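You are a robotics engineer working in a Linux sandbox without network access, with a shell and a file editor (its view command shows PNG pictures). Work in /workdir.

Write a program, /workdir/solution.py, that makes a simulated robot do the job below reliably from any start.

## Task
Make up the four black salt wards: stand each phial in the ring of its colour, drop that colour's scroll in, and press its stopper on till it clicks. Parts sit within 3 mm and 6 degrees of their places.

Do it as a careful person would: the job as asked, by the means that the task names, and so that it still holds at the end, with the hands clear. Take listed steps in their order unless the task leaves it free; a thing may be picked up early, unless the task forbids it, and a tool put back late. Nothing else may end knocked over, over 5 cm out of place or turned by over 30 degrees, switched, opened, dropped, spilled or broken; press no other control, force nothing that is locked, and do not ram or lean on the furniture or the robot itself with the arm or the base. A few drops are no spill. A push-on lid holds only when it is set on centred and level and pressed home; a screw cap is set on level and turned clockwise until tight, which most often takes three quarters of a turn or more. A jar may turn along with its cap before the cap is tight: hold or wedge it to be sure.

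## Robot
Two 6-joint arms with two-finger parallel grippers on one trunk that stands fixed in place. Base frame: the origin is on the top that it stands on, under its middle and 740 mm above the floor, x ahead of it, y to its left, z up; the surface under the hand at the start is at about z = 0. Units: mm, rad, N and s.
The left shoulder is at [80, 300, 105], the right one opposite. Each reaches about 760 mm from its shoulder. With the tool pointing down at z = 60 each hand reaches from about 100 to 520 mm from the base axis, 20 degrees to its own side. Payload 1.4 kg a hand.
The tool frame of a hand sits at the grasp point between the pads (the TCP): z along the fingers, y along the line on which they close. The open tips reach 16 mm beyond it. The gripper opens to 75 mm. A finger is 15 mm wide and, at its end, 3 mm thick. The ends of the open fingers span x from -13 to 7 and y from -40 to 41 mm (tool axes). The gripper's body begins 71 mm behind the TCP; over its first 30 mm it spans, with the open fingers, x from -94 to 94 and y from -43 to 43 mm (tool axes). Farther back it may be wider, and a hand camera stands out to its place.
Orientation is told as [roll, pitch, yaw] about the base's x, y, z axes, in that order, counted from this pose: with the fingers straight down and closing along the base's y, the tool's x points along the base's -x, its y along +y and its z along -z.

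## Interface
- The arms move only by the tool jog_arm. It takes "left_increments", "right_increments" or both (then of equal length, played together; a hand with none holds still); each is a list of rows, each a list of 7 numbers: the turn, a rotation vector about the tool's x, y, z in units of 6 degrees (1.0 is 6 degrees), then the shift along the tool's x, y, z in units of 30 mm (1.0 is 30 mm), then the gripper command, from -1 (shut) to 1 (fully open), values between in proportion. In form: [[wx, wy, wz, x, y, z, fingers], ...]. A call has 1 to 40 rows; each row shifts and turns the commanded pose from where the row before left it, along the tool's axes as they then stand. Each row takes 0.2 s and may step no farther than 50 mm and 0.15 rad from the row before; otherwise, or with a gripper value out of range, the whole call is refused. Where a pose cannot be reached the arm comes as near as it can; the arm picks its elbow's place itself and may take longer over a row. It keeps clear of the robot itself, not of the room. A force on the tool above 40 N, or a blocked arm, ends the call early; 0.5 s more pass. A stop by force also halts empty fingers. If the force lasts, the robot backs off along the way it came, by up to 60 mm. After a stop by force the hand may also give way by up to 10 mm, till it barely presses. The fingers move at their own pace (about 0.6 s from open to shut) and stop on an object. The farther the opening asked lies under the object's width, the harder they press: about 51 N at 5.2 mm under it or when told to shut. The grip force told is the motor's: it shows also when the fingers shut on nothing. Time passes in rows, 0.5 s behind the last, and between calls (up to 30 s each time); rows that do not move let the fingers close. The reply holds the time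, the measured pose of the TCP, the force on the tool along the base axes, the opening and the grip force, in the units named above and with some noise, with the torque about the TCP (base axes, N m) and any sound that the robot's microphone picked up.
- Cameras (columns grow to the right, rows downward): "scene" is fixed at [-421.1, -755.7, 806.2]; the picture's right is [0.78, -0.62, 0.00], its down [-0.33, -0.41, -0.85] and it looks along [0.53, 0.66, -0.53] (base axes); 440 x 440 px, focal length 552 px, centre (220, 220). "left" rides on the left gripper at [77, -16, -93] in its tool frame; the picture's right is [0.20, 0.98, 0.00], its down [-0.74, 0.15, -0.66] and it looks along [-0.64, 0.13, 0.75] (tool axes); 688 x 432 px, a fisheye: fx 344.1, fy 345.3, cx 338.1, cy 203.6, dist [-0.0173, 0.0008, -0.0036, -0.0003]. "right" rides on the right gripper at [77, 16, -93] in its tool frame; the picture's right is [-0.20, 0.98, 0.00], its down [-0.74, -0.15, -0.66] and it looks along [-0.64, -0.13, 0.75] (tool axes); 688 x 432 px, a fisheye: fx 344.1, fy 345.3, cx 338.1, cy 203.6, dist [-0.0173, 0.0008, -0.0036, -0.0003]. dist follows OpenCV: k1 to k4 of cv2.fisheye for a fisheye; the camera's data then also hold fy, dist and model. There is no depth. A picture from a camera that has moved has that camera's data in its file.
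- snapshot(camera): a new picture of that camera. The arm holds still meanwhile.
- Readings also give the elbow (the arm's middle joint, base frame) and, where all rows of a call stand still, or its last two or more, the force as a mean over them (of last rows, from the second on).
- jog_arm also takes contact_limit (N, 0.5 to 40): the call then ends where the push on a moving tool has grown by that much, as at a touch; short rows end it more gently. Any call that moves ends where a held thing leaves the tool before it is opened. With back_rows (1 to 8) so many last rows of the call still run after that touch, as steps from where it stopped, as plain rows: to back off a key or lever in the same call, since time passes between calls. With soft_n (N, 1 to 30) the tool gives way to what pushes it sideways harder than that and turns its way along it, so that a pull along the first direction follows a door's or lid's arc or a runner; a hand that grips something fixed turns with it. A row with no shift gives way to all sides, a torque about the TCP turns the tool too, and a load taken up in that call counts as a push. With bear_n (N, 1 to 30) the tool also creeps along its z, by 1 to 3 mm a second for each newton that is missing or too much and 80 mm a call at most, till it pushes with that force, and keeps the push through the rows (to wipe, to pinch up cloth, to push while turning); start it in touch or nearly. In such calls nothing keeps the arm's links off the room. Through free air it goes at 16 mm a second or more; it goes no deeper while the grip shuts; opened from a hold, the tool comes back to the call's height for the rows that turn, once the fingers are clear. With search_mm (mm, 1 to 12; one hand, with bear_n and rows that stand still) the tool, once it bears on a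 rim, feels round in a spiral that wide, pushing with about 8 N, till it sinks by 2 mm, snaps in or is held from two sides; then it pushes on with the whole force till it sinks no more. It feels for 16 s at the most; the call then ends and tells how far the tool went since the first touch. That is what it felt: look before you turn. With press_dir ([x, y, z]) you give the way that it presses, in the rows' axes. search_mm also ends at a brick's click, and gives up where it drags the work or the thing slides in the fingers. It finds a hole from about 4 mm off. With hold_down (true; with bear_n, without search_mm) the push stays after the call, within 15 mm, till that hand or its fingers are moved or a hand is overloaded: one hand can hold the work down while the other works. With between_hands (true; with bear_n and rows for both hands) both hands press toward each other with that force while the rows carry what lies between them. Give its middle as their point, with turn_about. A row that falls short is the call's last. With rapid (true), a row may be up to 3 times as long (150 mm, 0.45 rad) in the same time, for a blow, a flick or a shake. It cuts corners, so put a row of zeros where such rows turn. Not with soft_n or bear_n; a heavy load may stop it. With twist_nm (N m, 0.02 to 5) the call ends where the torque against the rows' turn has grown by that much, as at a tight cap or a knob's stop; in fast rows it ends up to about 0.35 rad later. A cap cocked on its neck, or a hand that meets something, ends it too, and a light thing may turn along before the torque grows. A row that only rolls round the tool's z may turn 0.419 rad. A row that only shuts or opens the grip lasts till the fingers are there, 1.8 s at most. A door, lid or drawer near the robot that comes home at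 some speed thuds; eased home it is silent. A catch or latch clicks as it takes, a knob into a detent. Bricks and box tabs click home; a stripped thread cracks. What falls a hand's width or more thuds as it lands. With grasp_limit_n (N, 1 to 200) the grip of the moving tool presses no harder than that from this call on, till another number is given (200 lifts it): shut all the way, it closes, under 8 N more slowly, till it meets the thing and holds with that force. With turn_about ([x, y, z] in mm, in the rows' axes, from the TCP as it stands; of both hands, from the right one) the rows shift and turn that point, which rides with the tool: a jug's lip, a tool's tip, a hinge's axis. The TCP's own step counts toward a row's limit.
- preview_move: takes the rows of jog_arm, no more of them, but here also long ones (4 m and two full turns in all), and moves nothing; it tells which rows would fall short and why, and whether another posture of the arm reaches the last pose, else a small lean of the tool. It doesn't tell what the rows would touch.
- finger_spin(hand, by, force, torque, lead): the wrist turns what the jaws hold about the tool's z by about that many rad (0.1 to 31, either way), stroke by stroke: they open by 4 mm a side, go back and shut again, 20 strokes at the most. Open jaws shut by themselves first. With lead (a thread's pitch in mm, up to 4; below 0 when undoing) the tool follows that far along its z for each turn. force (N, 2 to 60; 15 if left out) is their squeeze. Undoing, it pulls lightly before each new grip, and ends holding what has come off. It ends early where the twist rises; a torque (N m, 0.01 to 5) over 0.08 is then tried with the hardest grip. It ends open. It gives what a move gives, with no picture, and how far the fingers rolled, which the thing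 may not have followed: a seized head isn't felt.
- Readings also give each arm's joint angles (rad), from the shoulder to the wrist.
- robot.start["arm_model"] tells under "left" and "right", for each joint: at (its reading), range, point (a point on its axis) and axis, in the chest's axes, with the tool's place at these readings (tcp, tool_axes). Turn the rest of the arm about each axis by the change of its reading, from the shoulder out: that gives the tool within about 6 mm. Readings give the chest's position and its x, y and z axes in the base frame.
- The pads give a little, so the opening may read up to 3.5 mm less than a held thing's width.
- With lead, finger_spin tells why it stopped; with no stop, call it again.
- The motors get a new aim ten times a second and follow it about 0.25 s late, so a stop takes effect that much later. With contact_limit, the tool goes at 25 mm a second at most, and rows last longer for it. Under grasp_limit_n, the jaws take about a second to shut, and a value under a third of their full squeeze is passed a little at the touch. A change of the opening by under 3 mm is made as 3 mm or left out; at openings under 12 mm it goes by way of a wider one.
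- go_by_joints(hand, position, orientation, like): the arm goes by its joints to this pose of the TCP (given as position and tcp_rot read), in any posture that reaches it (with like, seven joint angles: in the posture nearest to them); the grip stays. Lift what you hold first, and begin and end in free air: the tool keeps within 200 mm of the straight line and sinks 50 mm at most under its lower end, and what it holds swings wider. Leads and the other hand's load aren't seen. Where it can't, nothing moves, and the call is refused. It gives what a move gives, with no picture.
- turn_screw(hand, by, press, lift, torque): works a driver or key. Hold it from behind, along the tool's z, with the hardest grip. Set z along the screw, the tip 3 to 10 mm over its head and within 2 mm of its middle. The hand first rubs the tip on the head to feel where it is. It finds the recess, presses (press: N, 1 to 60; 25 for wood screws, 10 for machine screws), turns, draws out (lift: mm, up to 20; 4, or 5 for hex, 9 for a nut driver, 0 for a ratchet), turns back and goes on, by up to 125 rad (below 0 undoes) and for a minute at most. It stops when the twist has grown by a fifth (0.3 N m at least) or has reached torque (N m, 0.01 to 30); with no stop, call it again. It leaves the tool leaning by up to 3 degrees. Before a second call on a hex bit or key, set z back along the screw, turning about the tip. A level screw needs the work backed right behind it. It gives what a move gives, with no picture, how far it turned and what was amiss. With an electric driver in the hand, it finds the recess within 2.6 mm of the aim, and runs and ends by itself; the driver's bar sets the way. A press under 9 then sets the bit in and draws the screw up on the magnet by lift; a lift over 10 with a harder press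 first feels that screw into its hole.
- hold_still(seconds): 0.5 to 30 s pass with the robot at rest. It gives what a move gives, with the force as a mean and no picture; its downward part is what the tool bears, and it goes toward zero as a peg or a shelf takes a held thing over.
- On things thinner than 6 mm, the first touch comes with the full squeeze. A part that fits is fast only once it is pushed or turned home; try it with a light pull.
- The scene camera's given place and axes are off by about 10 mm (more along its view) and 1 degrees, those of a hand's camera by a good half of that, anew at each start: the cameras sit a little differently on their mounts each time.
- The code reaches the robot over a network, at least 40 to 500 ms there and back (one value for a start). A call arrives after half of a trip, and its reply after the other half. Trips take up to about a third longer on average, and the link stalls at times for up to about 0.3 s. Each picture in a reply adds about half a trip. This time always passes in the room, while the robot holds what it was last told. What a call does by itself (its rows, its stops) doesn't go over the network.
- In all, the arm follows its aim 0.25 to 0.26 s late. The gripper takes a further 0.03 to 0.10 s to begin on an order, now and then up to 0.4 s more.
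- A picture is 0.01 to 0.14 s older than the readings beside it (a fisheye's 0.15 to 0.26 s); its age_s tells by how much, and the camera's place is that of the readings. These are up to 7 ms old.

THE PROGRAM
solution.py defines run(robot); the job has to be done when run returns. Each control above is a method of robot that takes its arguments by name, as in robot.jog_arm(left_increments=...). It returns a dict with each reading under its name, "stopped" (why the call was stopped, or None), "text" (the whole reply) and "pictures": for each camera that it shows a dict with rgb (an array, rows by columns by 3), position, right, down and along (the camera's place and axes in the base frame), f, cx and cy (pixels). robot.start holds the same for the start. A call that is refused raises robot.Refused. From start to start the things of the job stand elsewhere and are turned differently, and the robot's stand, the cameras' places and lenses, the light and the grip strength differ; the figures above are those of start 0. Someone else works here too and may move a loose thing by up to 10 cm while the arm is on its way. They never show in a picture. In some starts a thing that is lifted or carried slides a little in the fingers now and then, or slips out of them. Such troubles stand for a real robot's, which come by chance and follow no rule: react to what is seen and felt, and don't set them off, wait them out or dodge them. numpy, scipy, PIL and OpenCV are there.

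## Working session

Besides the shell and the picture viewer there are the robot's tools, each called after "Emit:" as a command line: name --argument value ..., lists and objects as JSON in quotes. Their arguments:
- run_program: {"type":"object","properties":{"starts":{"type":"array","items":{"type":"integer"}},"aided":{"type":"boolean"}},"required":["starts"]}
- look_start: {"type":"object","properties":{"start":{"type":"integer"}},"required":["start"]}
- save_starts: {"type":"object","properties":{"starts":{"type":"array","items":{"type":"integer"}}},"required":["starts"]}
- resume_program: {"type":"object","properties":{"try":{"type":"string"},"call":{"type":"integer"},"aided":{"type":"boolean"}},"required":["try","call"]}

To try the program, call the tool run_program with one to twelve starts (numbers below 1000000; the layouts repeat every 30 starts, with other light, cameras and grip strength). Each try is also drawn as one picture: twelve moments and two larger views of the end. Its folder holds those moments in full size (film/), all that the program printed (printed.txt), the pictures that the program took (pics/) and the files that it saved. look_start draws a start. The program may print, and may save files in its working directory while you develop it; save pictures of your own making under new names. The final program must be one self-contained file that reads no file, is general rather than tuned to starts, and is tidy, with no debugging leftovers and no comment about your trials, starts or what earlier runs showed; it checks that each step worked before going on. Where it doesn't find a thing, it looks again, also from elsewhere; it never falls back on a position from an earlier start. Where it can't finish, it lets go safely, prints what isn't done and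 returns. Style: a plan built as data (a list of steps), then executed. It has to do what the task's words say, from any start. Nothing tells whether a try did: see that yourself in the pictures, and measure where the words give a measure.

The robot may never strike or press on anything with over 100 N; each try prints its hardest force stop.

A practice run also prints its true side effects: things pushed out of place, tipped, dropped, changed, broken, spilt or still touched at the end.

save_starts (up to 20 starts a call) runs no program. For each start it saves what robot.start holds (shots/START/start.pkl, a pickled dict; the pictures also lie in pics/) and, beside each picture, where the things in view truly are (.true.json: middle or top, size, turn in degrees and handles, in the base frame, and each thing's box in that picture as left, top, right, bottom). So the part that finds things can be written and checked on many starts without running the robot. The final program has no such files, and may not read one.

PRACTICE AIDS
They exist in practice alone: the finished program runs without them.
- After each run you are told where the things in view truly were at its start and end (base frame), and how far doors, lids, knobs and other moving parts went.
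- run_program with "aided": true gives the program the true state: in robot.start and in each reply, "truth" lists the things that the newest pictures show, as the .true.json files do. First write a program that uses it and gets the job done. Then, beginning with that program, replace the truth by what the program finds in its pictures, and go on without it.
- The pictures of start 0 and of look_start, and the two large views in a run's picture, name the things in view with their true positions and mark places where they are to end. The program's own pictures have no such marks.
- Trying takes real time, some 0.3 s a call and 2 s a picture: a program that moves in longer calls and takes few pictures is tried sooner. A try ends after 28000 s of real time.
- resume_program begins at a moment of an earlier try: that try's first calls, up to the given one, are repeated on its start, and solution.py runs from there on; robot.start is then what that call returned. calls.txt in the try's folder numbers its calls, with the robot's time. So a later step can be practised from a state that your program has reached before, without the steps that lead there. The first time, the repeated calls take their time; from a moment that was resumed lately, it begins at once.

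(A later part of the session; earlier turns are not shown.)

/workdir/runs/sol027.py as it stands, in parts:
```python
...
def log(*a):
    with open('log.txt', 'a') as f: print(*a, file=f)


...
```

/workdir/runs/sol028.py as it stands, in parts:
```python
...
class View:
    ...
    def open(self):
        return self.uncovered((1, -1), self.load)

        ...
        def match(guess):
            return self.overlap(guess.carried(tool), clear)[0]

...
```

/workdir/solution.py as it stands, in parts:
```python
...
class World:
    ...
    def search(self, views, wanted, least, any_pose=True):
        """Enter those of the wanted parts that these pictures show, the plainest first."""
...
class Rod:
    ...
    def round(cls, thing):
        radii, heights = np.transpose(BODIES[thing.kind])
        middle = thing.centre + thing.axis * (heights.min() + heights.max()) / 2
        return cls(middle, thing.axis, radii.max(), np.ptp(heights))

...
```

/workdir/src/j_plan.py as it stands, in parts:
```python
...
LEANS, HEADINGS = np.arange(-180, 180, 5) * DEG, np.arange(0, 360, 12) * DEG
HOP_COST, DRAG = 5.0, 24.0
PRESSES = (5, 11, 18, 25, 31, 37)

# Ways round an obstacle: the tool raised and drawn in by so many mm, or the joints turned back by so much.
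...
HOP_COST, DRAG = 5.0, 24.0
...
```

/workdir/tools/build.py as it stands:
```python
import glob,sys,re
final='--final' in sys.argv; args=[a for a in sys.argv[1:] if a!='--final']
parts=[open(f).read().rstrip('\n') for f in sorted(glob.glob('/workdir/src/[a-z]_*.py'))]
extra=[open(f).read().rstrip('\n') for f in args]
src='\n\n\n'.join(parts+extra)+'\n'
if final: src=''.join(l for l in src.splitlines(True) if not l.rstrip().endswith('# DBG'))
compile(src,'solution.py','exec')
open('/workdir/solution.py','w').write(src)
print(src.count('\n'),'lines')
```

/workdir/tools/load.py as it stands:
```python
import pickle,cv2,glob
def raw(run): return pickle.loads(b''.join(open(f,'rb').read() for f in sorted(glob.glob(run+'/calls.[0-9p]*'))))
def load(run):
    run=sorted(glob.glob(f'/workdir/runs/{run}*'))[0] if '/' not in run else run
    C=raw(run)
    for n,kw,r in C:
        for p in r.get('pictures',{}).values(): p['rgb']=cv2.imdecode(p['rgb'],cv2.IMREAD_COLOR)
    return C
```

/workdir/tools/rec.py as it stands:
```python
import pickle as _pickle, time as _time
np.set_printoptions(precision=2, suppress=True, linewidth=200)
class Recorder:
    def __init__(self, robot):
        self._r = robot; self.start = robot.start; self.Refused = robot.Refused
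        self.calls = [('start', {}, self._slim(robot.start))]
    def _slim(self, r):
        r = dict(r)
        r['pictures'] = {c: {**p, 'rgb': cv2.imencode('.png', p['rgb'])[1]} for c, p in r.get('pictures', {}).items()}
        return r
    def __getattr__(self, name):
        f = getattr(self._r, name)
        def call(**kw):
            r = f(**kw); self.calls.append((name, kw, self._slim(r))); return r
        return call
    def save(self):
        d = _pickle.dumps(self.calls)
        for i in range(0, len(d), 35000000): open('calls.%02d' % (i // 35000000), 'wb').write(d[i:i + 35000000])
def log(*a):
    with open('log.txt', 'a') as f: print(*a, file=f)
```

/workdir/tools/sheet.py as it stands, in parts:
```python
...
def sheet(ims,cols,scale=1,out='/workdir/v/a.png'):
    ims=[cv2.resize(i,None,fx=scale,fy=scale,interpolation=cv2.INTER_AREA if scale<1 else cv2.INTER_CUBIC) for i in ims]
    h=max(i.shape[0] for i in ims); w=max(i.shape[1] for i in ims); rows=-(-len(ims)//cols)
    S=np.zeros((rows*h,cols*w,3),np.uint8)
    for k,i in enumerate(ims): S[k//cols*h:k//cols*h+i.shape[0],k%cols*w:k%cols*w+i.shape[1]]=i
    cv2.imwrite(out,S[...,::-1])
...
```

Emit:
run_program --starts '[1020,1051,1082,1113,1144,1175,1206,1237]'

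```text
start 1020: the program ran to its end; ended at 761 s after 397 calls; force stops 0; side effects: none; picture: runs/028_start1020/film.png
truly, at the start (base frame, mm): soapstone holder middle [338.0, 138.0, 16.0], turned -5.0 degrees; green phial middle [381.0, 440.0, 54.0], turned -92.0 degrees; green scroll middle [445.0, -171.0, 36.0], turned 102.0 degrees; yellow phial middle [249.0, 444.0, 54.0], turned -92.0 degrees; yellow scroll middle [410.0, -274.0, 18.0], turned 116.0 degrees; red phial middle [444.0, 348.0, 54.0], turned -92.0 degrees; red scroll middle [188.0, -72.0, 18.0], turned 101.0 degrees; blue phial middle [312.0, 352.0, 54.0], turned -92.0 degrees; blue scroll middle [341.0, -46.0, 18.0], turned -17.0 degrees; green stopper middle [519.0, -170.0, 13.0], turned -74.0 degrees; yellow stopper middle [449.0, -113.0, 30.0], turned 59.0 degrees; red stopper middle [342.0, -232.0, 30.0], turned -147.0 degrees; phial board middle [348.0, 401.0, 9.0], turned -92.0 degrees; stopper board middle [360.0, -159.0, 9.0], turned -90.0 degrees; ward set leaflet middle [612.0, 151.0, 133.0], turned -91.0 degrees; purple t-shirt middle [190.0, -490.0, 26.0], its own corners (two of the hem, then the upper outer ends) [[102.0, -443.0, 2.0], [218.0, -561.0, 2.0], [237.0, -539.0, 16.0], [168.0, -416.0, 1.0]], the middle of its top edge [297.0, -554.0, 8.0], 20% lying open
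truly, at the end (base frame, mm): soapstone holder middle [338.0, 138.0, 16.0], turned -5.0 degrees; green phial middle [257.0, 146.0, 60.0], turned -152.0 degrees; green scroll middle [255.0, 144.0, 80.0], turned 175.0 degrees; yellow phial middle [311.0, 141.0, 60.0], turned -159.0 degrees; yellow scroll middle [309.0, 141.0, 80.0], turned -168.0 degrees; red phial middle [364.0, 136.0, 60.0], turned -133.0 degrees; red scroll middle [363.0, 138.0, 80.0], turned 145.0 degrees; blue phial middle [418.0, 131.0, 60.0], turned -128.0 degrees; blue scroll middle [418.0, 131.0, 80.0], turned 8.0 degrees; green stopper middle [257.0, 146.0, 113.0], turned 62.0 degrees; yellow stopper middle [311.0, 141.0, 113.0], turned 89.0 degrees; red stopper middle [364.0, 136.0, 113.0], turned -99.0 degrees; blue stopper middle [418.0, 131.0, 113.0], turned 134.0 degrees; purple t-shirt middle [190.0, -490.0, 26.0], its own corners (two of the hem, then the upper outer ends) [[102.0, -443.0, 2.0], [218.0, -561.0, 2.0], [237.0, -539.0, 16.0], [168.0, -416.0, 1.0]], the middle of its top edge [297.0, -554.0, 8.0], 20% lying open; phial board middle [348.0, 401.0, 9.0], turned -92.0 degrees; stopper board middle [360.0, -159.0, 9.0], turned -90.0 degrees
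setback: the green stopper is not where it seemed
setback: the green stopper won't go into the phial

start 1051: the program ran to its end; ended at 633 s after 342 calls; force stops 0; side effects: none; picture: runs/028_start1051/film.png
truly, at the start (base frame, mm): soapstone holder middle [251.0, 66.0, 16.0], turned 32.0 degrees; green phial middle [340.0, 388.0, 54.0], turned -92.0 degrees; green scroll middle [443.0, -305.0, 36.0], turned 2.0 degrees; yellow phial middle [208.0, 392.0, 54.0], turned -92.0 degrees; yellow scroll middle [413.0, -353.0, 8.0], turned 172.0 degrees; red phial middle [403.0, 296.0, 54.0], turned -92.0 degrees; red scroll middle [290.0, -149.0, 18.0], turned 136.0 degrees; blue phial middle [272.0, 300.0, 54.0], turned -92.0 degrees; blue scroll middle [443.0, -201.0, 36.0], turned 53.0 degrees; green stopper middle [510.0, -147.0, 12.0], turned -119.0 degrees; yellow stopper middle [486.0, -352.0, 12.0], turned -48.0 degrees; red stopper middle [534.0, -255.0, 30.0], turned 28.0 degrees; blue stopper middle [297.0, -235.0, 30.0], turned -43.0 degrees; stopper board middle [417.0, -253.0, 9.0], turned -98.0 degrees; phial board middle [307.0, 349.0, 9.0], turned -92.0 degrees; ward set leaflet middle [580.0, 86.0, 133.0], turned -90.0 degrees
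truly, at the end (base frame, mm): soapstone holder middle [251.0, 66.0, 16.0], turned 32.0 degrees; green phial middle [182.0, 23.0, 60.0], turned -170.0 degrees; green scroll middle [181.0, 22.0, 80.0], turned 74.0 degrees; yellow phial middle [228.0, 51.0, 60.0], turned -62.0 degrees; yellow scroll middle [229.0, 51.0, 80.0], turned -41.0 degrees; red phial middle [274.0, 80.0, 60.0], turned -140.0 degrees; red scroll middle [276.0, 81.0, 80.0], turned 147.0 degrees; blue phial middle [320.0, 109.0, 60.0], turned -103.0 degrees; blue scroll middle [321.0, 108.0, 80.0], turned 100.0 degrees; green stopper middle [182.0, 23.0, 113.0], turned -13.0 degrees; yellow stopper middle [228.0, 51.0, 113.0], turned 113.0 degrees; red stopper middle [274.0, 80.0, 113.0], turned 88.0 degrees; blue stopper middle [320.0, 109.0, 113.0], turned -8.0 degrees; phial board middle [307.0, 349.0, 9.0], turned -92.0 degrees; stopper board middle [417.0, -253.0, 9.0], turned -98.0 degrees; purple t-shirt middle [140.0, -540.0, 26.0], its own corners (two of the hem, then the upper outer ends) [[52.0, -493.0, 2.0], [168.0, -611.0, 2.0], [187.0, -589.0, 16.0], [118.0, -466.0, 1.0]], the middle of its top edge [247.0, -604.0, 8.0], 20% lying open
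setback: the green stopper is not where it seemed

start 1082: the program ran to its end; ended at 498 s after 313 calls; force stops 0; side effects: none; picture: runs/028_start1082/film.png
truly, at the start (base frame, mm): soapstone holder middle [299.0, 128.0, 16.0], turned 38.0 degrees; green phial middle [385.0, 447.0, 54.0], turned -92.0 degrees; green scroll middle [329.0, -289.0, 18.0], turned 8.0 degrees; yellow phial middle [253.0, 451.0, 54.0], turned -92.0 degrees; yellow scroll middle [446.0, -195.0, 36.0], turned 25.0 degrees; red phial middle [448.0, 355.0, 54.0], turned -92.0 degrees; red scroll middle [191.0, -80.0, 18.0], turned 116.0 degrees; blue phial middle [316.0, 359.0, 54.0], turned -92.0 degrees; blue scroll middle [491.0, -148.0, 36.0], turned 122.0 degrees; green stopper middle [405.0, -54.0, 12.0], turned -106.0 degrees; yellow stopper middle [472.0, -61.0, 12.0], turned 109.0 degrees; red stopper middle [342.0, -69.0, 12.0], turned -136.0 degrees; blue stopper middle [247.0, -165.0, 30.0], turned -54.0 degrees; phial board middle [352.0, 408.0, 9.0], turned -92.0 degrees; stopper board middle [360.0, -159.0, 9.0], turned -90.0 degrees; ward set leaflet middle [627.0, 145.0, 133.0], turned -89.0 degrees
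truly, at the end (base frame, mm): soapstone holder middle [299.0, 128.0, 16.0], turned 38.0 degrees; green phial middle [235.0, 78.0, 60.0], turned -170.0 degrees; green scroll middle [236.0, 80.0, 80.0], turned 69.0 degrees; yellow phial middle [278.0, 111.0, 60.0], turned -116.0 degrees; yellow scroll middle [278.0, 111.0, 80.0], turned 72.0 degrees; red phial middle [320.0, 144.0, 60.0], turned -128.0 degrees; red scroll middle [320.0, 143.0, 80.0], turned 153.0 degrees; blue phial middle [363.0, 178.0, 60.0], turned -104.0 degrees; blue scroll middle [363.0, 176.0, 80.0], turned 145.0 degrees; green stopper middle [235.0, 78.0, 113.0], turned -112.0 degrees; yellow stopper middle [278.0, 111.0, 113.0], turned 115.0 degrees; red stopper middle [320.0, 144.0, 113.0], turned -88.0 degrees; blue stopper middle [363.0, 178.0, 113.0], turned 6.0 degrees; phial board middle [352.0, 408.0, 9.0], turned -92.0 degrees; purple t-shirt middle [190.0, -490.0, 26.0], its own corners (two of the hem, then the upper outer ends) [[102.0, -443.0, 2.0], [218.0, -561.0, 2.0], [237.0, -539.0, 16.0], [168.0, -416.0, 1.0]], the middle of its top edge [297.0, -554.0, 8.0], 20% lying open; stopper board middle [360.0, -159.0, 9.0], turned -90.0 degrees

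start 1113: the program ran to its end; ended at 514 s after 323 calls; force stops 0; side effects: none; picture: runs/028_start1113/film.png
truly, at the start (base frame, mm): soapstone holder middle [368.0, 29.0, 16.0], turned -2.0 degrees; green phial middle [392.0, 431.0, 54.0], turned -90.0 degrees; green scroll middle [337.0, -164.0, 36.0], turned 81.0 degrees; yellow phial middle [260.0, 431.0, 54.0], turned -90.0 degrees; yellow scroll middle [296.0, -67.0, 18.0], turned -18.0 degrees; red phial middle [458.0, 341.0, 54.0], turned -90.0 degrees; red scroll middle [226.0, -74.0, 18.0], turned 86.0 degrees; blue phial middle [326.0, 341.0, 54.0], turned -90.0 degrees; blue scroll middle [307.0, -132.0, 36.0], turned -76.0 degrees; green stopper middle [456.0, -249.0, 12.0], turned 2.0 degrees; yellow stopper middle [448.0, -98.0, 30.0], turned -48.0 degrees; red stopper middle [359.0, -284.0, 12.0], turned -49.0 degrees; blue stopper middle [302.0, -224.0, 30.0], turned 25.0 degrees; phial board middle [360.0, 391.0, 9.0], turned -90.0 degrees; stopper board middle [360.0, -159.0, 9.0], turned -90.0 degrees; ward set leaflet middle [617.0, 116.0, 133.0], turned -90.0 degrees
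truly, at the end (base frame, mm): soapstone holder middle [368.0, 29.0, 16.0], turned -2.0 degrees; green phial middle [287.0, 33.0, 60.0], turned -161.0 degrees; green scroll middle [287.0, 34.0, 80.0], turned 105.0 degrees; yellow phial middle [341.0, 31.0, 60.0], turned -156.0 degrees; yellow scroll middle [341.0, 31.0, 80.0], turned -12.0 degrees; red phial middle [395.0, 29.0, 60.0], turned -132.0 degrees; red scroll middle [396.0, 31.0, 80.0], turned 104.0 degrees; blue phial middle [449.0, 26.0, 60.0], turned -138.0 degrees; blue scroll middle [448.0, 28.0, 80.0], turned -53.0 degrees; green stopper middle [287.0, 33.0, 113.0], turned -22.0 degrees; yellow stopper middle [341.0, 31.0, 113.0], turned -36.0 degrees; red stopper middle [395.0, 29.0, 113.0], turned -14.0 degrees; blue stopper middle [449.0, 26.0, 113.0], turned 43.0 degrees; phial board middle [360.0, 391.0, 9.0], turned -90.0 degrees; purple t-shirt middle [190.0, -490.0, 26.0], its own corners (two of the hem, then the upper outer ends) [[102.0, -443.0, 2.0], [218.0, -561.0, 2.0], [237.0, -539.0, 16.0], [168.0, -416.0, 1.0]], the middle of its top edge [297.0, -554.0, 8.0], 20% lying open; stopper board middle [360.0, -159.0, 9.0], turned -90.0 degrees

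start 1144: the program ran to its end; ended at 685 s after 364 calls; force stops 0; side effects: none; picture: runs/028_start1144/film.png
truly, at the start (base frame, mm): soapstone holder middle [345.0, 122.0, 16.0], turned -60.0 degrees; green phial middle [380.0, 455.0, 54.0], turned -86.0 degrees; green scroll middle [413.0, -192.0, 36.0], turned 116.0 degrees; yellow phial middle [248.0, 444.0, 54.0], turned -86.0 degrees; yellow scroll middle [485.0, -196.0, 18.0], turned -26.0 degrees; red phial middle [453.0, 370.0, 54.0], turned -86.0 degrees; red scroll middle [288.0, -30.0, 18.0], turned 119.0 degrees; blue phial middle [321.0, 360.0, 54.0], turned -86.0 degrees; blue scroll middle [393.0, -263.0, 8.0], turned -5.0 degrees; green stopper middle [349.0, -215.0, 30.0], turned -16.0 degrees; yellow stopper middle [505.0, -142.0, 13.0], turned 84.0 degrees; red stopper middle [455.0, -287.0, 12.0], turned -54.0 degrees; blue stopper middle [221.0, -167.0, 30.0], turned 77.0 degrees; phial board middle [351.0, 412.0, 9.0], turned -86.0 degrees; stopper board middle [335.0, -160.0, 9.0], turned -95.0 degrees; purple t-shirt middle [190.0, -490.0, 26.0], its own corners (two of the hem, then the upper outer ends) [[102.0, -443.0, 2.0], [218.0, -561.0, 2.0], [237.0, -539.0, 16.0], [168.0, -416.0, 1.0]], the middle of its top edge [297.0, -554.0, 8.0], 20% lying open
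truly, at the end (base frame, mm): soapstone holder middle [345.0, 122.0, 16.0], turned -60.0 degrees; green phial middle [305.0, 192.0, 60.0], turned -133.0 degrees; green scroll middle [304.0, 192.0, 80.0], turned 152.0 degrees; yellow phial middle [332.0, 146.0, 60.0], turned -158.0 degrees; yellow scroll middle [332.0, 145.0, 80.0], turned 21.0 degrees; red phial middle [358.0, 98.0, 60.0], turned -135.0 degrees; red scroll middle [357.0, 98.0, 80.0], turned 142.0 degrees; blue phial middle [385.0, 52.0, 60.0], turned -134.0 degrees; blue scroll middle [385.0, 53.0, 80.0], turned -172.0 degrees; green stopper middle [305.0, 192.0, 113.0], turned -22.0 degrees; yellow stopper middle [332.0, 146.0, 113.0], turned 159.0 degrees; red stopper middle [358.0, 98.0, 113.0], turned 0.0 degrees; blue stopper middle [385.0, 52.0, 113.0], turned 108.0 degrees; purple t-shirt middle [190.0, -490.0, 26.0], its own corners (two of the hem, then the upper outer ends) [[102.0, -443.0, 2.0], [218.0, -561.0, 2.0], [237.0, -539.0, 16.0], [168.0, -416.0, 1.0]], the middle of its top edge [297.0, -554.0, 8.0], 20% lying open; stopper board middle [335.0, -160.0, 9.0], turned -95.0 degrees; phial board middle [351.0, 412.0, 9.0], turned -86.0 degrees

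start 1175: the program ran to its end; ended at 846 s after 426 calls; force stops 0; side effects: none; picture: runs/028_start1175/film.png
truly, at the start (base frame, mm): soapstone holder middle [360.0, 72.0, 16.0], turned 50.0 degrees; green phial middle [373.0, 473.0, 54.0], turned -84.0 degrees; green scroll middle [418.0, -275.0, 18.0], turned -179.0 degrees; yellow phial middle [242.0, 459.0, 54.0], turned -84.0 degrees; yellow scroll middle [341.0, -141.0, 36.0], turned 77.0 degrees; red phial middle [448.0, 391.0, 54.0], turned -84.0 degrees; red scroll middle [259.0, -66.0, 36.0], turned 156.0 degrees; blue phial middle [317.0, 377.0, 54.0], turned -84.0 degrees; blue scroll middle [399.0, -192.0, 36.0], turned -84.0 degrees; green stopper middle [509.0, -124.0, 16.0], turned -101.0 degrees; yellow stopper middle [345.0, -268.0, 12.0], turned -112.0 degrees; red stopper middle [477.0, -271.0, 12.0], turned -54.0 degrees; blue stopper middle [270.0, -201.0, 30.0], turned -99.0 degrees; phial board middle [345.0, 430.0, 9.0], turned -84.0 degrees; stopper board middle [334.0, -146.0, 9.0], turned -94.0 degrees; purple t-shirt middle [190.0, -490.0, 26.0], its own corners (two of the hem, then the upper outer ends) [[102.0, -443.0, 2.0], [218.0, -561.0, 2.0], [237.0, -539.0, 16.0], [168.0, -416.0, 1.0]], the middle of its top edge [297.0, -554.0, 8.0], 20% lying open
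truly, at the end (base frame, mm): soapstone holder middle [360.0, 72.0, 16.0], turned 50.0 degrees; green phial middle [309.0, 9.0, 60.0], turned -165.0 degrees; green scroll middle [307.0, 10.0, 80.0], turned -126.0 degrees; yellow phial middle [343.0, 50.0, 60.0], turned -109.0 degrees; yellow scroll middle [341.0, 50.0, 80.0], turned 102.0 degrees; red phial middle [378.0, 92.0, 60.0], turned -126.0 degrees; red scroll middle [376.0, 93.0, 80.0], turned -171.0 degrees; blue phial middle [413.0, 133.0, 60.0], turned -95.0 degrees; blue scroll middle [415.0, 135.0, 80.0], turned -84.0 degrees; green stopper middle [309.0, 9.0, 113.0], turned -60.0 degrees; yellow stopper middle [343.0, 50.0, 113.0], turned -70.0 degrees; red stopper middle [378.0, 92.0, 113.0], turned -7.0 degrees; blue stopper middle [413.0, 133.0, 113.0], turned -39.0 degrees; purple t-shirt middle [190.0, -490.0, 26.0], its own corners (two of the hem, then the upper outer ends) [[102.0, -443.0, 2.0], [218.0, -561.0, 2.0], [237.0, -539.0, 16.0], [168.0, -416.0, 1.0]], the middle of its top edge [297.0, -554.0, 8.0], 20% lying open; phial board middle [345.0, 430.0, 9.0], turned -84.0 degrees; stopper board middle [334.0, -146.0, 9.0], turned -94.0 degrees

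start 1206: the program ran to its end; ended at 611 s after 331 calls; force stops 0; side effects: none; picture: runs/028_start1206/film.png
truly, at the start (base frame, mm): soapstone holder middle [349.0, -98.0, 16.0], turned 25.0 degrees; green phial middle [390.0, 230.0, 54.0], turned -91.0 degrees; green scroll middle [479.0, -489.0, 18.0], turned -83.0 degrees; yellow phial middle [258.0, 233.0, 54.0], turned -91.0 degrees; yellow scroll middle [467.0, -250.0, 18.0], turned 52.0 degrees; red phial middle [454.0, 139.0, 54.0], turned -91.0 degrees; red scroll middle [157.0, -235.0, 18.0], turned 93.0 degrees; blue phial middle [322.0, 142.0, 54.0], turned -91.0 degrees; blue scroll middle [353.0, -463.0, 18.0], turned -155.0 degrees; green stopper middle [317.0, -245.0, 12.0], turned 150.0 degrees; yellow stopper middle [423.0, -260.0, 12.0], turned 78.0 degrees; red stopper middle [387.0, -338.0, 30.0], turned 93.0 degrees; blue stopper middle [211.0, -482.0, 12.0], turned 9.0 degrees; stopper board middle [360.0, -359.0, 9.0], turned -90.0 degrees; phial board middle [357.0, 191.0, 9.0], turned -91.0 degrees; ward set leaflet middle [632.0, -74.0, 133.0], turned -90.0 degrees
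truly, at the end (base frame, mm): soapstone holder middle [349.0, -98.0, 16.0], turned 25.0 degrees; green phial middle [276.0, -133.0, 60.0], turned -145.0 degrees; green scroll middle [277.0, -134.0, 80.0], turned -23.0 degrees; yellow phial middle [325.0, -110.0, 60.0], turned -170.0 degrees; yellow scroll middle [325.0, -110.0, 80.0], turned 69.0 degrees; red phial middle [374.0, -87.0, 60.0], turned -121.0 degrees; red scroll middle [374.0, -89.0, 80.0], turned 153.0 degrees; blue phial middle [423.0, -63.0, 60.0], turned -151.0 degrees; blue scroll middle [423.0, -64.0, 80.0], turned -91.0 degrees; green stopper middle [276.0, -133.0, 113.0], turned 180.0 degrees; yellow stopper middle [325.0, -110.0, 113.0], turned 53.0 degrees; red stopper middle [374.0, -87.0, 113.0], turned 129.0 degrees; blue stopper middle [423.0, -63.0, 113.0], turned 92.0 degrees; stopper board middle [360.0, -359.0, 9.0], turned -90.0 degrees; phial board middle [357.0, 191.0, 9.0], turned -91.0 degrees; purple t-shirt middle [190.0, -690.0, 26.0], its own corners (two of the hem, then the upper outer ends) [[102.0, -643.0, 2.0], [218.0, -761.0, 2.0], [237.0, -739.0, 16.0], [168.0, -616.0, 1.0]], the middle of its top edge [297.0, -754.0, 8.0], 20% lying open

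start 1237: the program ran to its end; ended at 577 s after 338 calls; force stops 0; side effects: none; picture: runs/028_start1237/film.png
truly, at the start (base frame, mm): soapstone holder middle [327.0, 102.0, 16.0], turned -37.0 degrees; green phial middle [392.0, 431.0, 54.0], turned -90.0 degrees; green scroll middle [376.0, -105.0, 36.0], turned -10.0 degrees; yellow phial middle [260.0, 431.0, 54.0], turned -90.0 degrees; yellow scroll middle [333.0, -53.0, 18.0], turned 135.0 degrees; red phial middle [458.0, 341.0, 54.0], turned -90.0 degrees; red scroll middle [195.0, -57.0, 8.0], turned 22.0 degrees; blue phial middle [326.0, 341.0, 54.0], turned -90.0 degrees; blue scroll middle [304.0, -151.0, 36.0], turned -147.0 degrees; green stopper middle [428.0, -127.0, 30.0], turned -108.0 degrees; yellow stopper middle [464.0, -263.0, 12.0], turned -43.0 degrees; red stopper middle [373.0, -202.0, 30.0], turned 127.0 degrees; blue stopper middle [157.0, -177.0, 12.0], turned -46.0 degrees; phial board middle [360.0, 391.0, 9.0], turned -90.0 degrees; stopper board middle [349.0, -157.0, 9.0], turned -90.0 degrees; purple t-shirt middle [190.0, -490.0, 26.0], its own corners (two of the hem, then the upper outer ends) [[102.0, -443.0, 2.0], [218.0, -561.0, 2.0], [237.0, -539.0, 16.0], [168.0, -416.0, 1.0]], the middle of its top edge [297.0, -554.0, 8.0], 20% lying open
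truly, at the end (base frame, mm): soapstone holder middle [327.0, 102.0, 16.0], turned -37.0 degrees; green phial middle [261.0, 151.0, 60.0], turned -149.0 degrees; green scroll middle [261.0, 153.0, 80.0], turned 4.0 degrees; yellow phial middle [305.0, 119.0, 60.0], turned -162.0 degrees; yellow scroll middle [304.0, 119.0, 80.0], turned 149.0 degrees; red phial middle [348.0, 85.0, 60.0], turned -139.0 degrees; red scroll middle [347.0, 86.0, 80.0], turned -46.0 degrees; blue phial middle [392.0, 54.0, 60.0], turned -139.0 degrees; blue scroll middle [392.0, 53.0, 80.0], turned -122.0 degrees; green stopper middle [261.0, 151.0, 113.0], turned -61.0 degrees; yellow stopper middle [305.0, 119.0, 113.0], turned 5.0 degrees; red stopper middle [348.0, 85.0, 113.0], turned 156.0 degrees; blue stopper middle [392.0, 54.0, 113.0], turned -10.0 degrees; purple t-shirt middle [190.0, -490.0, 26.0], its own corners (two of the hem, then the upper outer ends) [[102.0, -443.0, 2.0], [218.0, -561.0, 2.0], [237.0, -539.0, 16.0], [168.0, -416.0, 1.0]], the middle of its top edge [297.0, -554.0, 8.0], 20% lying open; phial board middle [360.0, 391.0, 9.0], turned -90.0 degrees; stopper board middle [349.0, -157.0, 9.0], turned -90.0 degrees
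setback: the blue stopper is not where it seemed
```

```bash
cd /workdir && python3 - <<'EOF'
s=open('src/j_plan.py').read()
a='HOP_COST, DRAG = 5.0, 24.0\nPRESSES = (5, 11, 18, 25, 31, 37)\n'
i=s.rindex(a); open('src/j_plan.py','w').write(s[:i]+s[i+len(a):])
EOF
sed -n 10,24p src/j_plan.py; grep -c . runs/028_start1020/calls.txt; sed -n 245,345p runs/028_start1020/calls.txt | awk '{printf "%s %s %s| ", $1,$2,$3}'; ls runs/028_start1020/pics | grep png | sed -n '68,110p' | tr '\n' ' '; cat tools/sheet.py
```

```text
GRIPS = {"phial": Grip(25, 7, 30, 50), "scroll": Grip(14, 7, 12, 35), "stopper": Grip(0.5, 10, 200, 35)}
LEANS, HEADINGS = np.arange(-180, 180, 5) * DEG, np.arange(0, 360, 12) * DEG
HOP_COST, DRAG = 5.0, 24.0
PRESSES = (5, 11, 18, 25, 31, 37)

# Ways round an obstacle: the tool raised and drawn in by so many mm, or the joints turned back by so much.
DETOURS = [(25, 0), (60, 0), (100, 0), (25, 40), (60, 50), (100, 70), (70, 120), (130, 130), (0, 80)]
LIFTS = np.array([[0, 0, 15, 0, 0, 0], [0, 0, 32, 0, 0, 0], [0, 14, 0, 0, 0, 0], [0, 14, 20, 0, 0, 0]]) * DEG

# Tool poses round each arm's waist: azimuth, radius, height, lean and spin.
SURVEY = {
    "right": [(0, 320, 160, 10, 0), (-35, 320, 160, 10, 0), (-65, 170, 150, 0, -10), (-25, 150, 150, 0, 0),
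              (15, 150, 150, 0, 0), (50, 150, 150, 0, 10), (75, 170, 150, 0, -45), (55, 320, 160, 10, 0),
397
245 460.8 s| 246 463.5 s| 247 464.9 s| 248 466.1 s| 249 467.3 s| 250 468.5 s| 251 470.1 s| 252 470.4 s| 253 476.7 s| 254 477.0 s| 255 480.1 s| 256 480.4 s| 257 483.1 s| 258 485.0 s| 259 486.4 s| 260 486.7 s| 261 489.3 s| 262 491.5 s| 263 493.3 s| 264 494.9 s| 265 495.3 s| 266 497.9 s| 267 499.7 s| 268 501.1 s| 269 501.4 s| 270 504.0 s| 271 506.2 s| 272 508.4 s| 273 510.2 s| 274 511.6 s| 275 511.9 s| 276 514.6 s| 277 516.4 s| 278 518.0 s| 279 518.3 s| 280 520.9 s| 281 523.2 s| 282 525.4 s| 283 527.2 s| 284 528.6 s| 285 528.9 s| 286 531.6 s| 287 533.4 s| 288 535.0 s| 289 535.3 s| 290 537.9 s| 291 539.7 s| 292 541.1 s| 293 541.4 s| 294 548.4 s| 295 548.7 s| 296 550.5 s| 297 551.9 s| 298 553.5 s| 299 554.7 s| 300 556.5 s| 301 559.4 s| 302 559.7 s| 303 563.4 s| 304 563.7 s| 305 569.3 s| 306 572.4 s| 307 572.7 s| 308 576.4 s| 309 576.8 s| 310 582.3 s| 311 582.6 s| 312 590.0 s| 313 595.0 s| 314 595.3 s| 315 598.6 s| 316 599.9 s| 317 601.1 s| 318 602.3 s| 319 603.5 s| 320 605.1 s| 321 605.4 s| 322 611.3 s| 323 611.6 s| 324 614.4 s| 325 614.8 s| 326 617.4 s| 327 619.7 s| 328 621.9 s| 329 623.7 s| 330 626.0 s| 331 628.2 s| 332 630.4 s| 333 632.6 s| 334 633.8 s| 335 635.6 s| 336 635.9 s| 337 644.5 s| 338 651.5 s| 339 651.8 s| 340 653.6 s| 341 655.0 s| 342 656.2 s| 343 657.4 s| 344 659.1 s| 345 660.7 s| 249_right.png 257_right.png 259_right.png 261_right.png 278_right.png 280_right.png 282_right.png 290_right.png 292_right.png 294_right.png 298_right.png 304_right.png 308_right.png 314_right.png 318_right.png 325_right.png 329_right.png 333_right.png 336_right.png 343_right.png 345_right.png 348_left.png 350_left.png 353_left.png 356_right.png 363_right.png 365_right.png 368_right.png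 379_right.png 383_left.png 390_left.png 392_left.png 394_left.png 405_left.png 407_left.png 414_left.png 416_left.png 418_left.png 426_left.png 435_left.png 437_left.png 439_left.png 441_left.png import sys; sys.path.insert(0,'/workdir/tools')
from load import load
import numpy as np, cv2
def sheet(ims,cols,scale=1,out='/workdir/v/a.png'):
    ims=[cv2.resize(i,None,fx=scale,fy=scale,interpolation=cv2.INTER_AREA if scale<1 else cv2.INTER_CUBIC) for i in ims]
    h=max(i.shape[0] for i in ims); w=max(i.shape[1] for i in ims); rows=-(-len(ims)//cols)
    S=np.zeros((rows*h,cols*w,3),np.uint8)
    for k,i in enumerate(ims): S[k//cols*h:k//cols*h+i.shape[0],k%cols*w:k%cols*w+i.shape[1]]=i
    cv2.imwrite(out,S[...,::-1])
if __name__=='__main__':
    C=load(sys.argv[1]); P=[(i,p['rgb']) for i,(n,kw,r) in enumerate(C) if n=='snapshot' for p in r['pictures'].values()]
    a,b=int(sys.argv[2]),int(sys.argv[3]); ims=[]
    for i,im in P:
        if a<=i<=b:
            im=np.ascontiguousarray(im[::-1,::-1]); cv2.putText(im,str(i),(300,40),0,1.2,(0,255,255),3); ims.append(im)
    sheet(ims,int(sys.argv[4]),float(sys.argv[5]))
```

```bash
cd /workdir/tools && cat > ps.py <<'EOF'
# ps.py RUN A B COLS SCALE [crop] : sheet of a try's pics
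import sys,glob,cv2,numpy as np
from sheet import sheet
run,a,b,cols,sc=sys.argv[1:6]; ims=[]
for f in sorted(glob.glob(f'/workdir/runs/{run}/pics/*.png')):
    n=int(f.split('/')[-1].split('_')[0])
    if int(a)<=n<=int(b):
        im=cv2.imread(f)[::-1,::-1,::-1]
        if len(sys.argv)>6: im=im[130:370,230:470]
        im=np.ascontiguousarray(im); cv2.putText(im,str(n),(5,25),0,.8,(0,255,255),2); ims.append(im)
sheet(ims,int(cols),float(sc))
EOF
rm -f ../v/a.png; python3 ps.py 028_start1020 278 336 5 1.2 c
```

```text
(no output)
```

View /workdir/v/a.png

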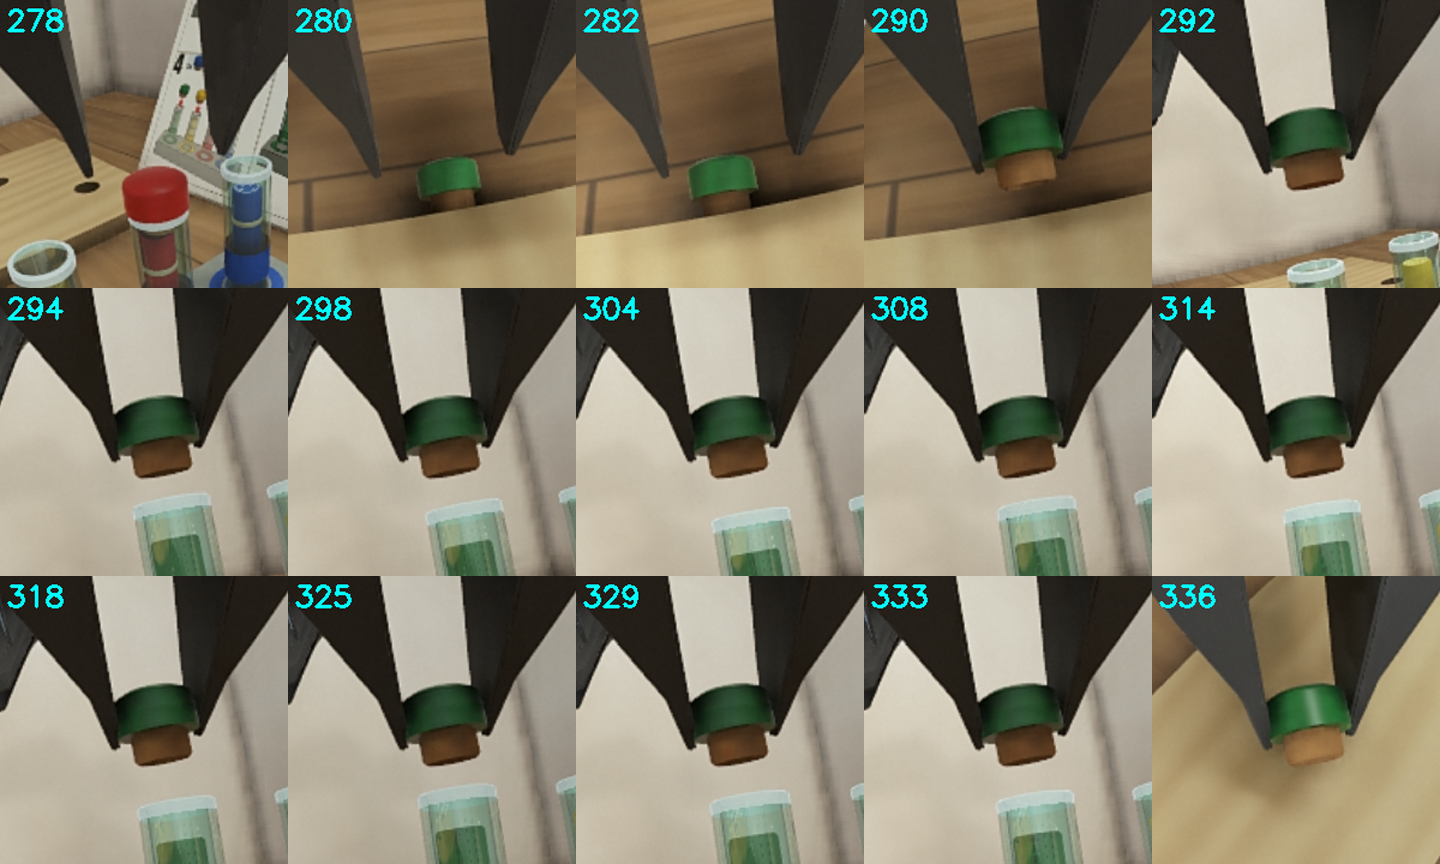

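```bash
cd /workdir && python3 tools/build.py tools/rec.py && cp solution.py runs/sol029.py; grep -h -A0 "aim\|entering" runs/02[0-7]_start*/log.txt | python3 -c "
import sys,re,collections
D=collections.defaultdict(list)
for l in sys.stdin:
    if 'aim' in l:
        lean=int(re.search(r'lean (\d+)',l)[1]); z=float(l.split('[')[-1].strip(' ]\n').split()[-1]); k='phial' if z<80 else 'scroll' if z<115.0 else 'stopper'
    else:
        v=[float(x) for x in l.split('[')[1].split(']')[0].split()]
        D[k,lean//10*10].append(v[2]<-4.3)
for k in sorted(D): print(k,len(D[k]),round(sum(D[k])/len(D[k]),2))
"
```

```text
2209 linesTraceback (most recent call last):
  File "<string>", line 8, in <module>
    v=[float(x) for x in l.split('[')[1].split(']')[0].split()]
                         ~~~~~~~~~~~~^^^
IndexError: list index out of range
```

Emit:
run_program --starts '[1020]' --aided true

```text
start 1020: the program ran to its end; ended at 704 s after 350 calls; force stops 0; side effects: none; picture: runs/029_start1020/film.png
truly, at the start (base frame, mm): soapstone holder middle [338.0, 138.0, 16.0], turned -5.0 degrees; green phial middle [381.0, 440.0, 54.0], turned -92.0 degrees; green scroll middle [445.0, -171.0, 36.0], turned 102.0 degrees; yellow phial middle [249.0, 444.0, 54.0], turned -92.0 degrees; yellow scroll middle [410.0, -274.0, 18.0], turned 116.0 degrees; red phial middle [444.0, 348.0, 54.0], turned -92.0 degrees; red scroll middle [188.0, -72.0, 18.0], turned 101.0 degrees; blue phial middle [312.0, 352.0, 54.0], turned -92.0 degrees; blue scroll middle [341.0, -46.0, 18.0], turned -17.0 degrees; green stopper middle [519.0, -170.0, 13.0], turned -74.0 degrees; yellow stopper middle [449.0, -113.0, 30.0], turned 59.0 degrees; red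 stopper middle [342.0, -232.0, 30.0], turned -147.0 degrees; phial board middle [348.0, 401.0, 9.0], turned -92.0 degrees; stopper board middle [360.0, -159.0, 9.0], turned -90.0 degrees; ward set leaflet middle [612.0, 151.0, 133.0], turned -91.0 degrees; purple t-shirt middle [190.0, -490.0, 26.0], its own corners (two of the hem, then the upper outer ends) [[102.0, -443.0, 2.0], [218.0, -561.0, 2.0], [237.0, -539.0, 16.0], [168.0, -416.0, 1.0]], the middle of its top edge [297.0, -554.0, 8.0], 20% lying open
truly, at the end (base frame, mm): soapstone holder middle [338.0, 138.0, 16.0], turned -5.0 degrees; green phial middle [257.0, 146.0, 60.0], turned -153.0 degrees; green scroll middle [257.0, 144.0, 80.0], turned 180.0 degrees; yellow phial middle [311.0, 140.0, 60.0], turned -159.0 degrees; yellow scroll middle [310.0, 139.0, 80.0], turned -170.0 degrees; red phial middle [364.0, 136.0, 60.0], turned -134.0 degrees; red scroll middle [363.0, 136.0, 80.0], turned 143.0 degrees; blue phial middle [419.0, 130.0, 60.0], turned -128.0 degrees; blue scroll middle [418.0, 130.0, 80.0], turned 9.0 degrees; green stopper middle [257.0, 146.0, 113.0], turned 44.0 degrees; yellow stopper middle [311.0, 140.0, 113.0], turned 77.0 degrees; red stopper middle [364.0, 136.0, 113.0], turned -99.0 degrees; blue stopper middle [419.0, 130.0, 113.0], turned -164.0 degrees; purple t-shirt middle [190.0, -490.0, 26.0], its own corners (two of the hem, then the upper outer ends) [[102.0, -443.0, 2.0], [218.0, -561.0, 2.0], [237.0, -539.0, 16.0], [168.0, -416.0, 1.0]], the middle of its top edge [297.0, -554.0, 8.0], 20% lying open; phial board middle [348.0, 401.0, 9.0], turned -92.0 degrees; stopper board middle [360.0, -159.0, 9.0], turned -90.0 degrees
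setback: the green stopper is not where it seemed
setback: the blue stopper is not where it seemed
setback: the blue stopper is not where it seemed
```

```bash
cd /workdir && sed -n '/^press green/,/^press yellow/p' runs/029_start1020/log.txt | grep -v "route\|miss\|bear" | cut -c1-150; cat > tools/ent.py <<'EOF'
import sys,re,collections,glob
import numpy as np
D=collections.defaultdict(list)
for f in sorted(glob.glob('/workdir/runs/'+sys.argv[1]+'_start*/log.txt')):
  for l in open(f):
    if re.match('stand|drop|press',l): k=l.split()[0]
    elif l.startswith('   aim'): lean=int(re.search(r'lean (\d+)',l)[1])
    elif l.startswith('   entering'):
        v=[float(x) for x in l.split('[')[1].split(']')[0].split()]
        D[k,(lean+2)//10*10].append(v)
        if len(sys.argv)>2 and k=='press' and lean>36: print(f[14:-8],lean,l.strip())
for k in sorted(D):
    a=np.array(D[k]); ok=a[:,2]<-4.3; print(k,len(a),ok.mean().round(2),a[ok].mean(0).round(1),a[~ok].mean(0).round(1) if (~ok).any() else '')
EOF
python3 tools/ent.py '0[12][0-9]' v 2>&1 | tail -70
```

```text
press green 245
   hop green stopper right lean 70 cost 9.7 direct 9.7 to [259.4 146.7 115.8   0.    0.    1. ]
   view 69 gst:101 [ 0.02  0.02  0.02  0.03 -0.   -0.  ]
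   found green stopper 0.82 [ 537.17 -169.31   14.49    0.89    0.      0.45]
   shift [15.56 -0.29  0.13 -0.12 -0.01  0.09] at [ 538.91 -169.46   14.33    0.81   -0.02    0.46]
  SETBACK the green stopper is not where it seemed
press green 247
   hop green stopper right lean 70 cost 9.3 direct 9.3 to [259.4 146.8 115.8   0.    0.    1. ]
   view 70 gst:6 [ 0.05 -0.05 -0.05 -0.09 -0.04  0.02]
   found green stopper 0.81 [ 536.58 -170.48   14.49    0.89    0.      0.45]
   shift [-1.84 -1.02  0.02 -0.01  0.02 -0.04] at [ 537.07 -170.48   14.34    0.86   -0.      0.46]
   at grasp [-1.3  0.6 -0.8]
   gripped 25.6 51.0 [-0.9  0.4 -0.3]
   load (0, 0, 0) 0.78 0.94 [ 0.6 -0.4  1. ] 4.2
   view 71  [0. 0. 0. 0. 0. 0.]
   load (0, 0, 0) 0.8 0.89 [ 0.  -0.1  0.5] 2.0
   view 72 bri:1 rph:4 bph:2 yph:2 rsc:5 gsc:3 bsc:3 ysc:7 rst:2 [0.02 0.01 0.03 0.04 0.01 0.08]
   aim [-13.8 -45.2  34.6] lean 72 [259.4 147.  115.8]
   load (0, 0, 0) 0.72 0.88 [ 0.1 -0.2  0.3] 2.1
   view 73 rri:1 bri:2 rph:4 bph:2 yph:2 rsc:3 gsc:1 bsc:3 ysc:4 rst:4 [-0.03  0.05 -0.01 -0.02 -0.05  0.07]
   trust 0
   view 74 gri:1 yst:1 yri:1 gph:1 bph:1 yph:1 rsc:3 ysc:5 rst:1 [-0.    0.   -0.01  0.01  0.02  0.03]
   view 75 rri:1 gri:1 bri:1 yri:1 rph:2 gph:1 bph:2 yph:1 rsc:6 rst:1 [-0.05 -0.01 -0.01  0.05  0.02  0.  ]
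   view 76 gri:1 yst:1 yri:1 gph:2 yph:1 ysc:3 rst:1 [ 0.07  0.02  0.01 -0.   -0.   -0.11]
   votes red phial 0.69 0.34 0
   votes red phial 0.77 0.62 0
   votes red scroll 0.9 0.62 0.65
   votes green scroll 0.53 0.69 0.14
   votes green scroll 0.63 0.92 0.2
   votes green scroll 0.74 0.76 0.17
   votes blue scroll 0.34 0.54 0.31
   votes yellow scroll 0.71 0.73 0.48
   load (0, 0, 0) 0.78 0.88 [-0.1 -0.1 -0.1] 2.0
   view 77 rph:1 bph:5 rsc:3 gsc:2 bsc:3 ysc:8 rst:3 [-0.07 -0.03 -0.02 -0.01 -0.03  0.02]
   aim [ 14.1 -46.9  39.4] lean 72 [259.6 147.4 115.8]
   load (0, 0, 0) 0.79 0.88 [ 0.  -0.1 -0.2] 2.1
   view 78 rph:3 rsc:2 gsc:1 ysc:1 rst:3 [-0.03 -0.03 -0.01  0.01  0.02  0.  ]
   trust 0
   aim [-0.6 -1.5 19.3] lean 72 [259.6 147.4 115.8]
   entering (0, 0) [-0.1  0.6 -6.2] 0.8
   TEXT ['heard: snap']
   eased [-2.2  1.4 -0.3] 0.9
   view 79 rri:3 rph:3 gph:3 yph:5 rsc:2 gsc:2 bsc:3 ysc:2 rst:4 gst:3 [-0.04  0.01  0.    0.   -0.01  0.03]
   in place [ 0.24  0.61  0.06  0.01  0.   -0.  ]
press blue 283
   hop blue stopper left lean 20 cost 0.1 direct 0.1 to [420.5 131.8 116.    0.    0.    1. ]
   view 80 yst:1 [ 0.05  0.   -0.01 -0.03 -0.05 -0.04]
   found blue stopper 0.77 [172.27 -79.31  13.2    0.98  -0.17   0.  ]
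   shift [-11.81  96.73  -1.79   0.96  -0.17  -1.06] at [172.29 -79.03  13.06   0.95  -0.16  -0.06]
  SETBACK the blue stopper is not where it seemed
press blue 287
   hop blue stopper right lean 75 cost 14.9 direct 14.9 to [420.5 131.8 116.    0.    0.    1. ]
   view 81  [0. 0. 0. 0. 0. 0.]
   found blue stopper 0.84 [170.16 -76.79  14.     0.     0.     1.  ]
   shift [-1.75  2.06  1.01 -0.99  0.17  1.06] at [170.54 -76.96  14.07  -0.     0.01   1.  ]
  SETBACK the blue stopper is not where it seemed
   view 82 gri:1 gph:4 bph:1 yph:1 rsc:4 rst:1 gst:2 bst:1 [-0.01  0.02 -0.01 -0.    0.01  0.05]
   view 83 rri:1 gri:2 bri:1 yri:1 rph:1 gph:2 bph:2 yph:1 rst:1 gst:2 bst:1 [-0.    0.    0.01  0.01  0.01  0.03]
   view 84 gri:1 yst:2 rph:2 gph:3 yph:2 rsc:4 gsc:3 ysc:4 rst:1 gst:2 [ 0.1   0.04  0.   -0.02 -0.09 -0.1 ]
   votes red phial 0.74 0.4 0
   votes red scroll 0.67 0.8 0.52
   votes green scroll 0.79 0.52 0.25
   votes green scroll 0.58 0.62 0.19
   votes blue scroll 0.14 0.39 0.27
   votes yellow scroll 0.73 0.78 0.47
   votes yellow scroll 0.64 0.61 0.47
press blue 298
   hop blue stopper left lean 20 cost 0.0 direct 0.0 to [420.5 131.8 116.1   0.    0.    1. ]
   view 85 yst:1 bst:1 [-0.02  0.02  0.03  0.05  0.01 -0.03]
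   shift [-0.09 -0.43 -0.12  0.    0.   -0.  ] at [170.28 -78.13  14.39  -0.     0.01   1.  ]
   at grasp [ 0.2 -1.4  0.3]
   gripped 26.0 51.5 [ 0.3 -1.9  0.4]
   load (0, 0, 0) 0.74 0.79 [-0.2 -0.   0.1] 1.5
   view 86 yst:1 [ 0.04  0.01  0.   -0.01 -0.06 -0.02]
   load (0, 0, 0) 0.81 0.8 [-0.1 -0.  -0.2] 0.8
   view 87 yst:1 bph:1 rst:1 [-0.    0.01 -0.01 -0.04 -0.    0.05]
   aim [-15.2   6.7  70.6] lean 20 [420.5 131.8 116. ]
   load (0, 0, 0) 0.79 0.81 [-0.  -0.  -0.1] 1.2
   view 88 bri:1 yst:2 rst:4 [ 0.05  0.02 -0.03 -0.05  0.    0.06]
   trust 1
   aim [-0.6  1.3 22. ] lean 20 [420.5 131.8 116.1]
   entering (0, 0) [ 1.8 -0.1 -6.4] 2.5
   TEXT ['heard: snap']
   eased [ 1.3 -0.5 -0.5] 0.7
   view 89 bri:1 yst:1 rst:2 bst:2 [ 0.07  0.02 -0.03 -0.06  0.03 -0.01]
   in place [ 0.4  -0.08 -0.14  0.    0.01 -0.  ]
press yellow 321
Traceback (most recent call last):
  File "/workdir/tools/ent.py", line 10, in <module>
    D[k,(lean+2)//10*10].append(v)
         ^^^^
NameError: name 'lean' is not defined. Did you mean: 'len'?
```

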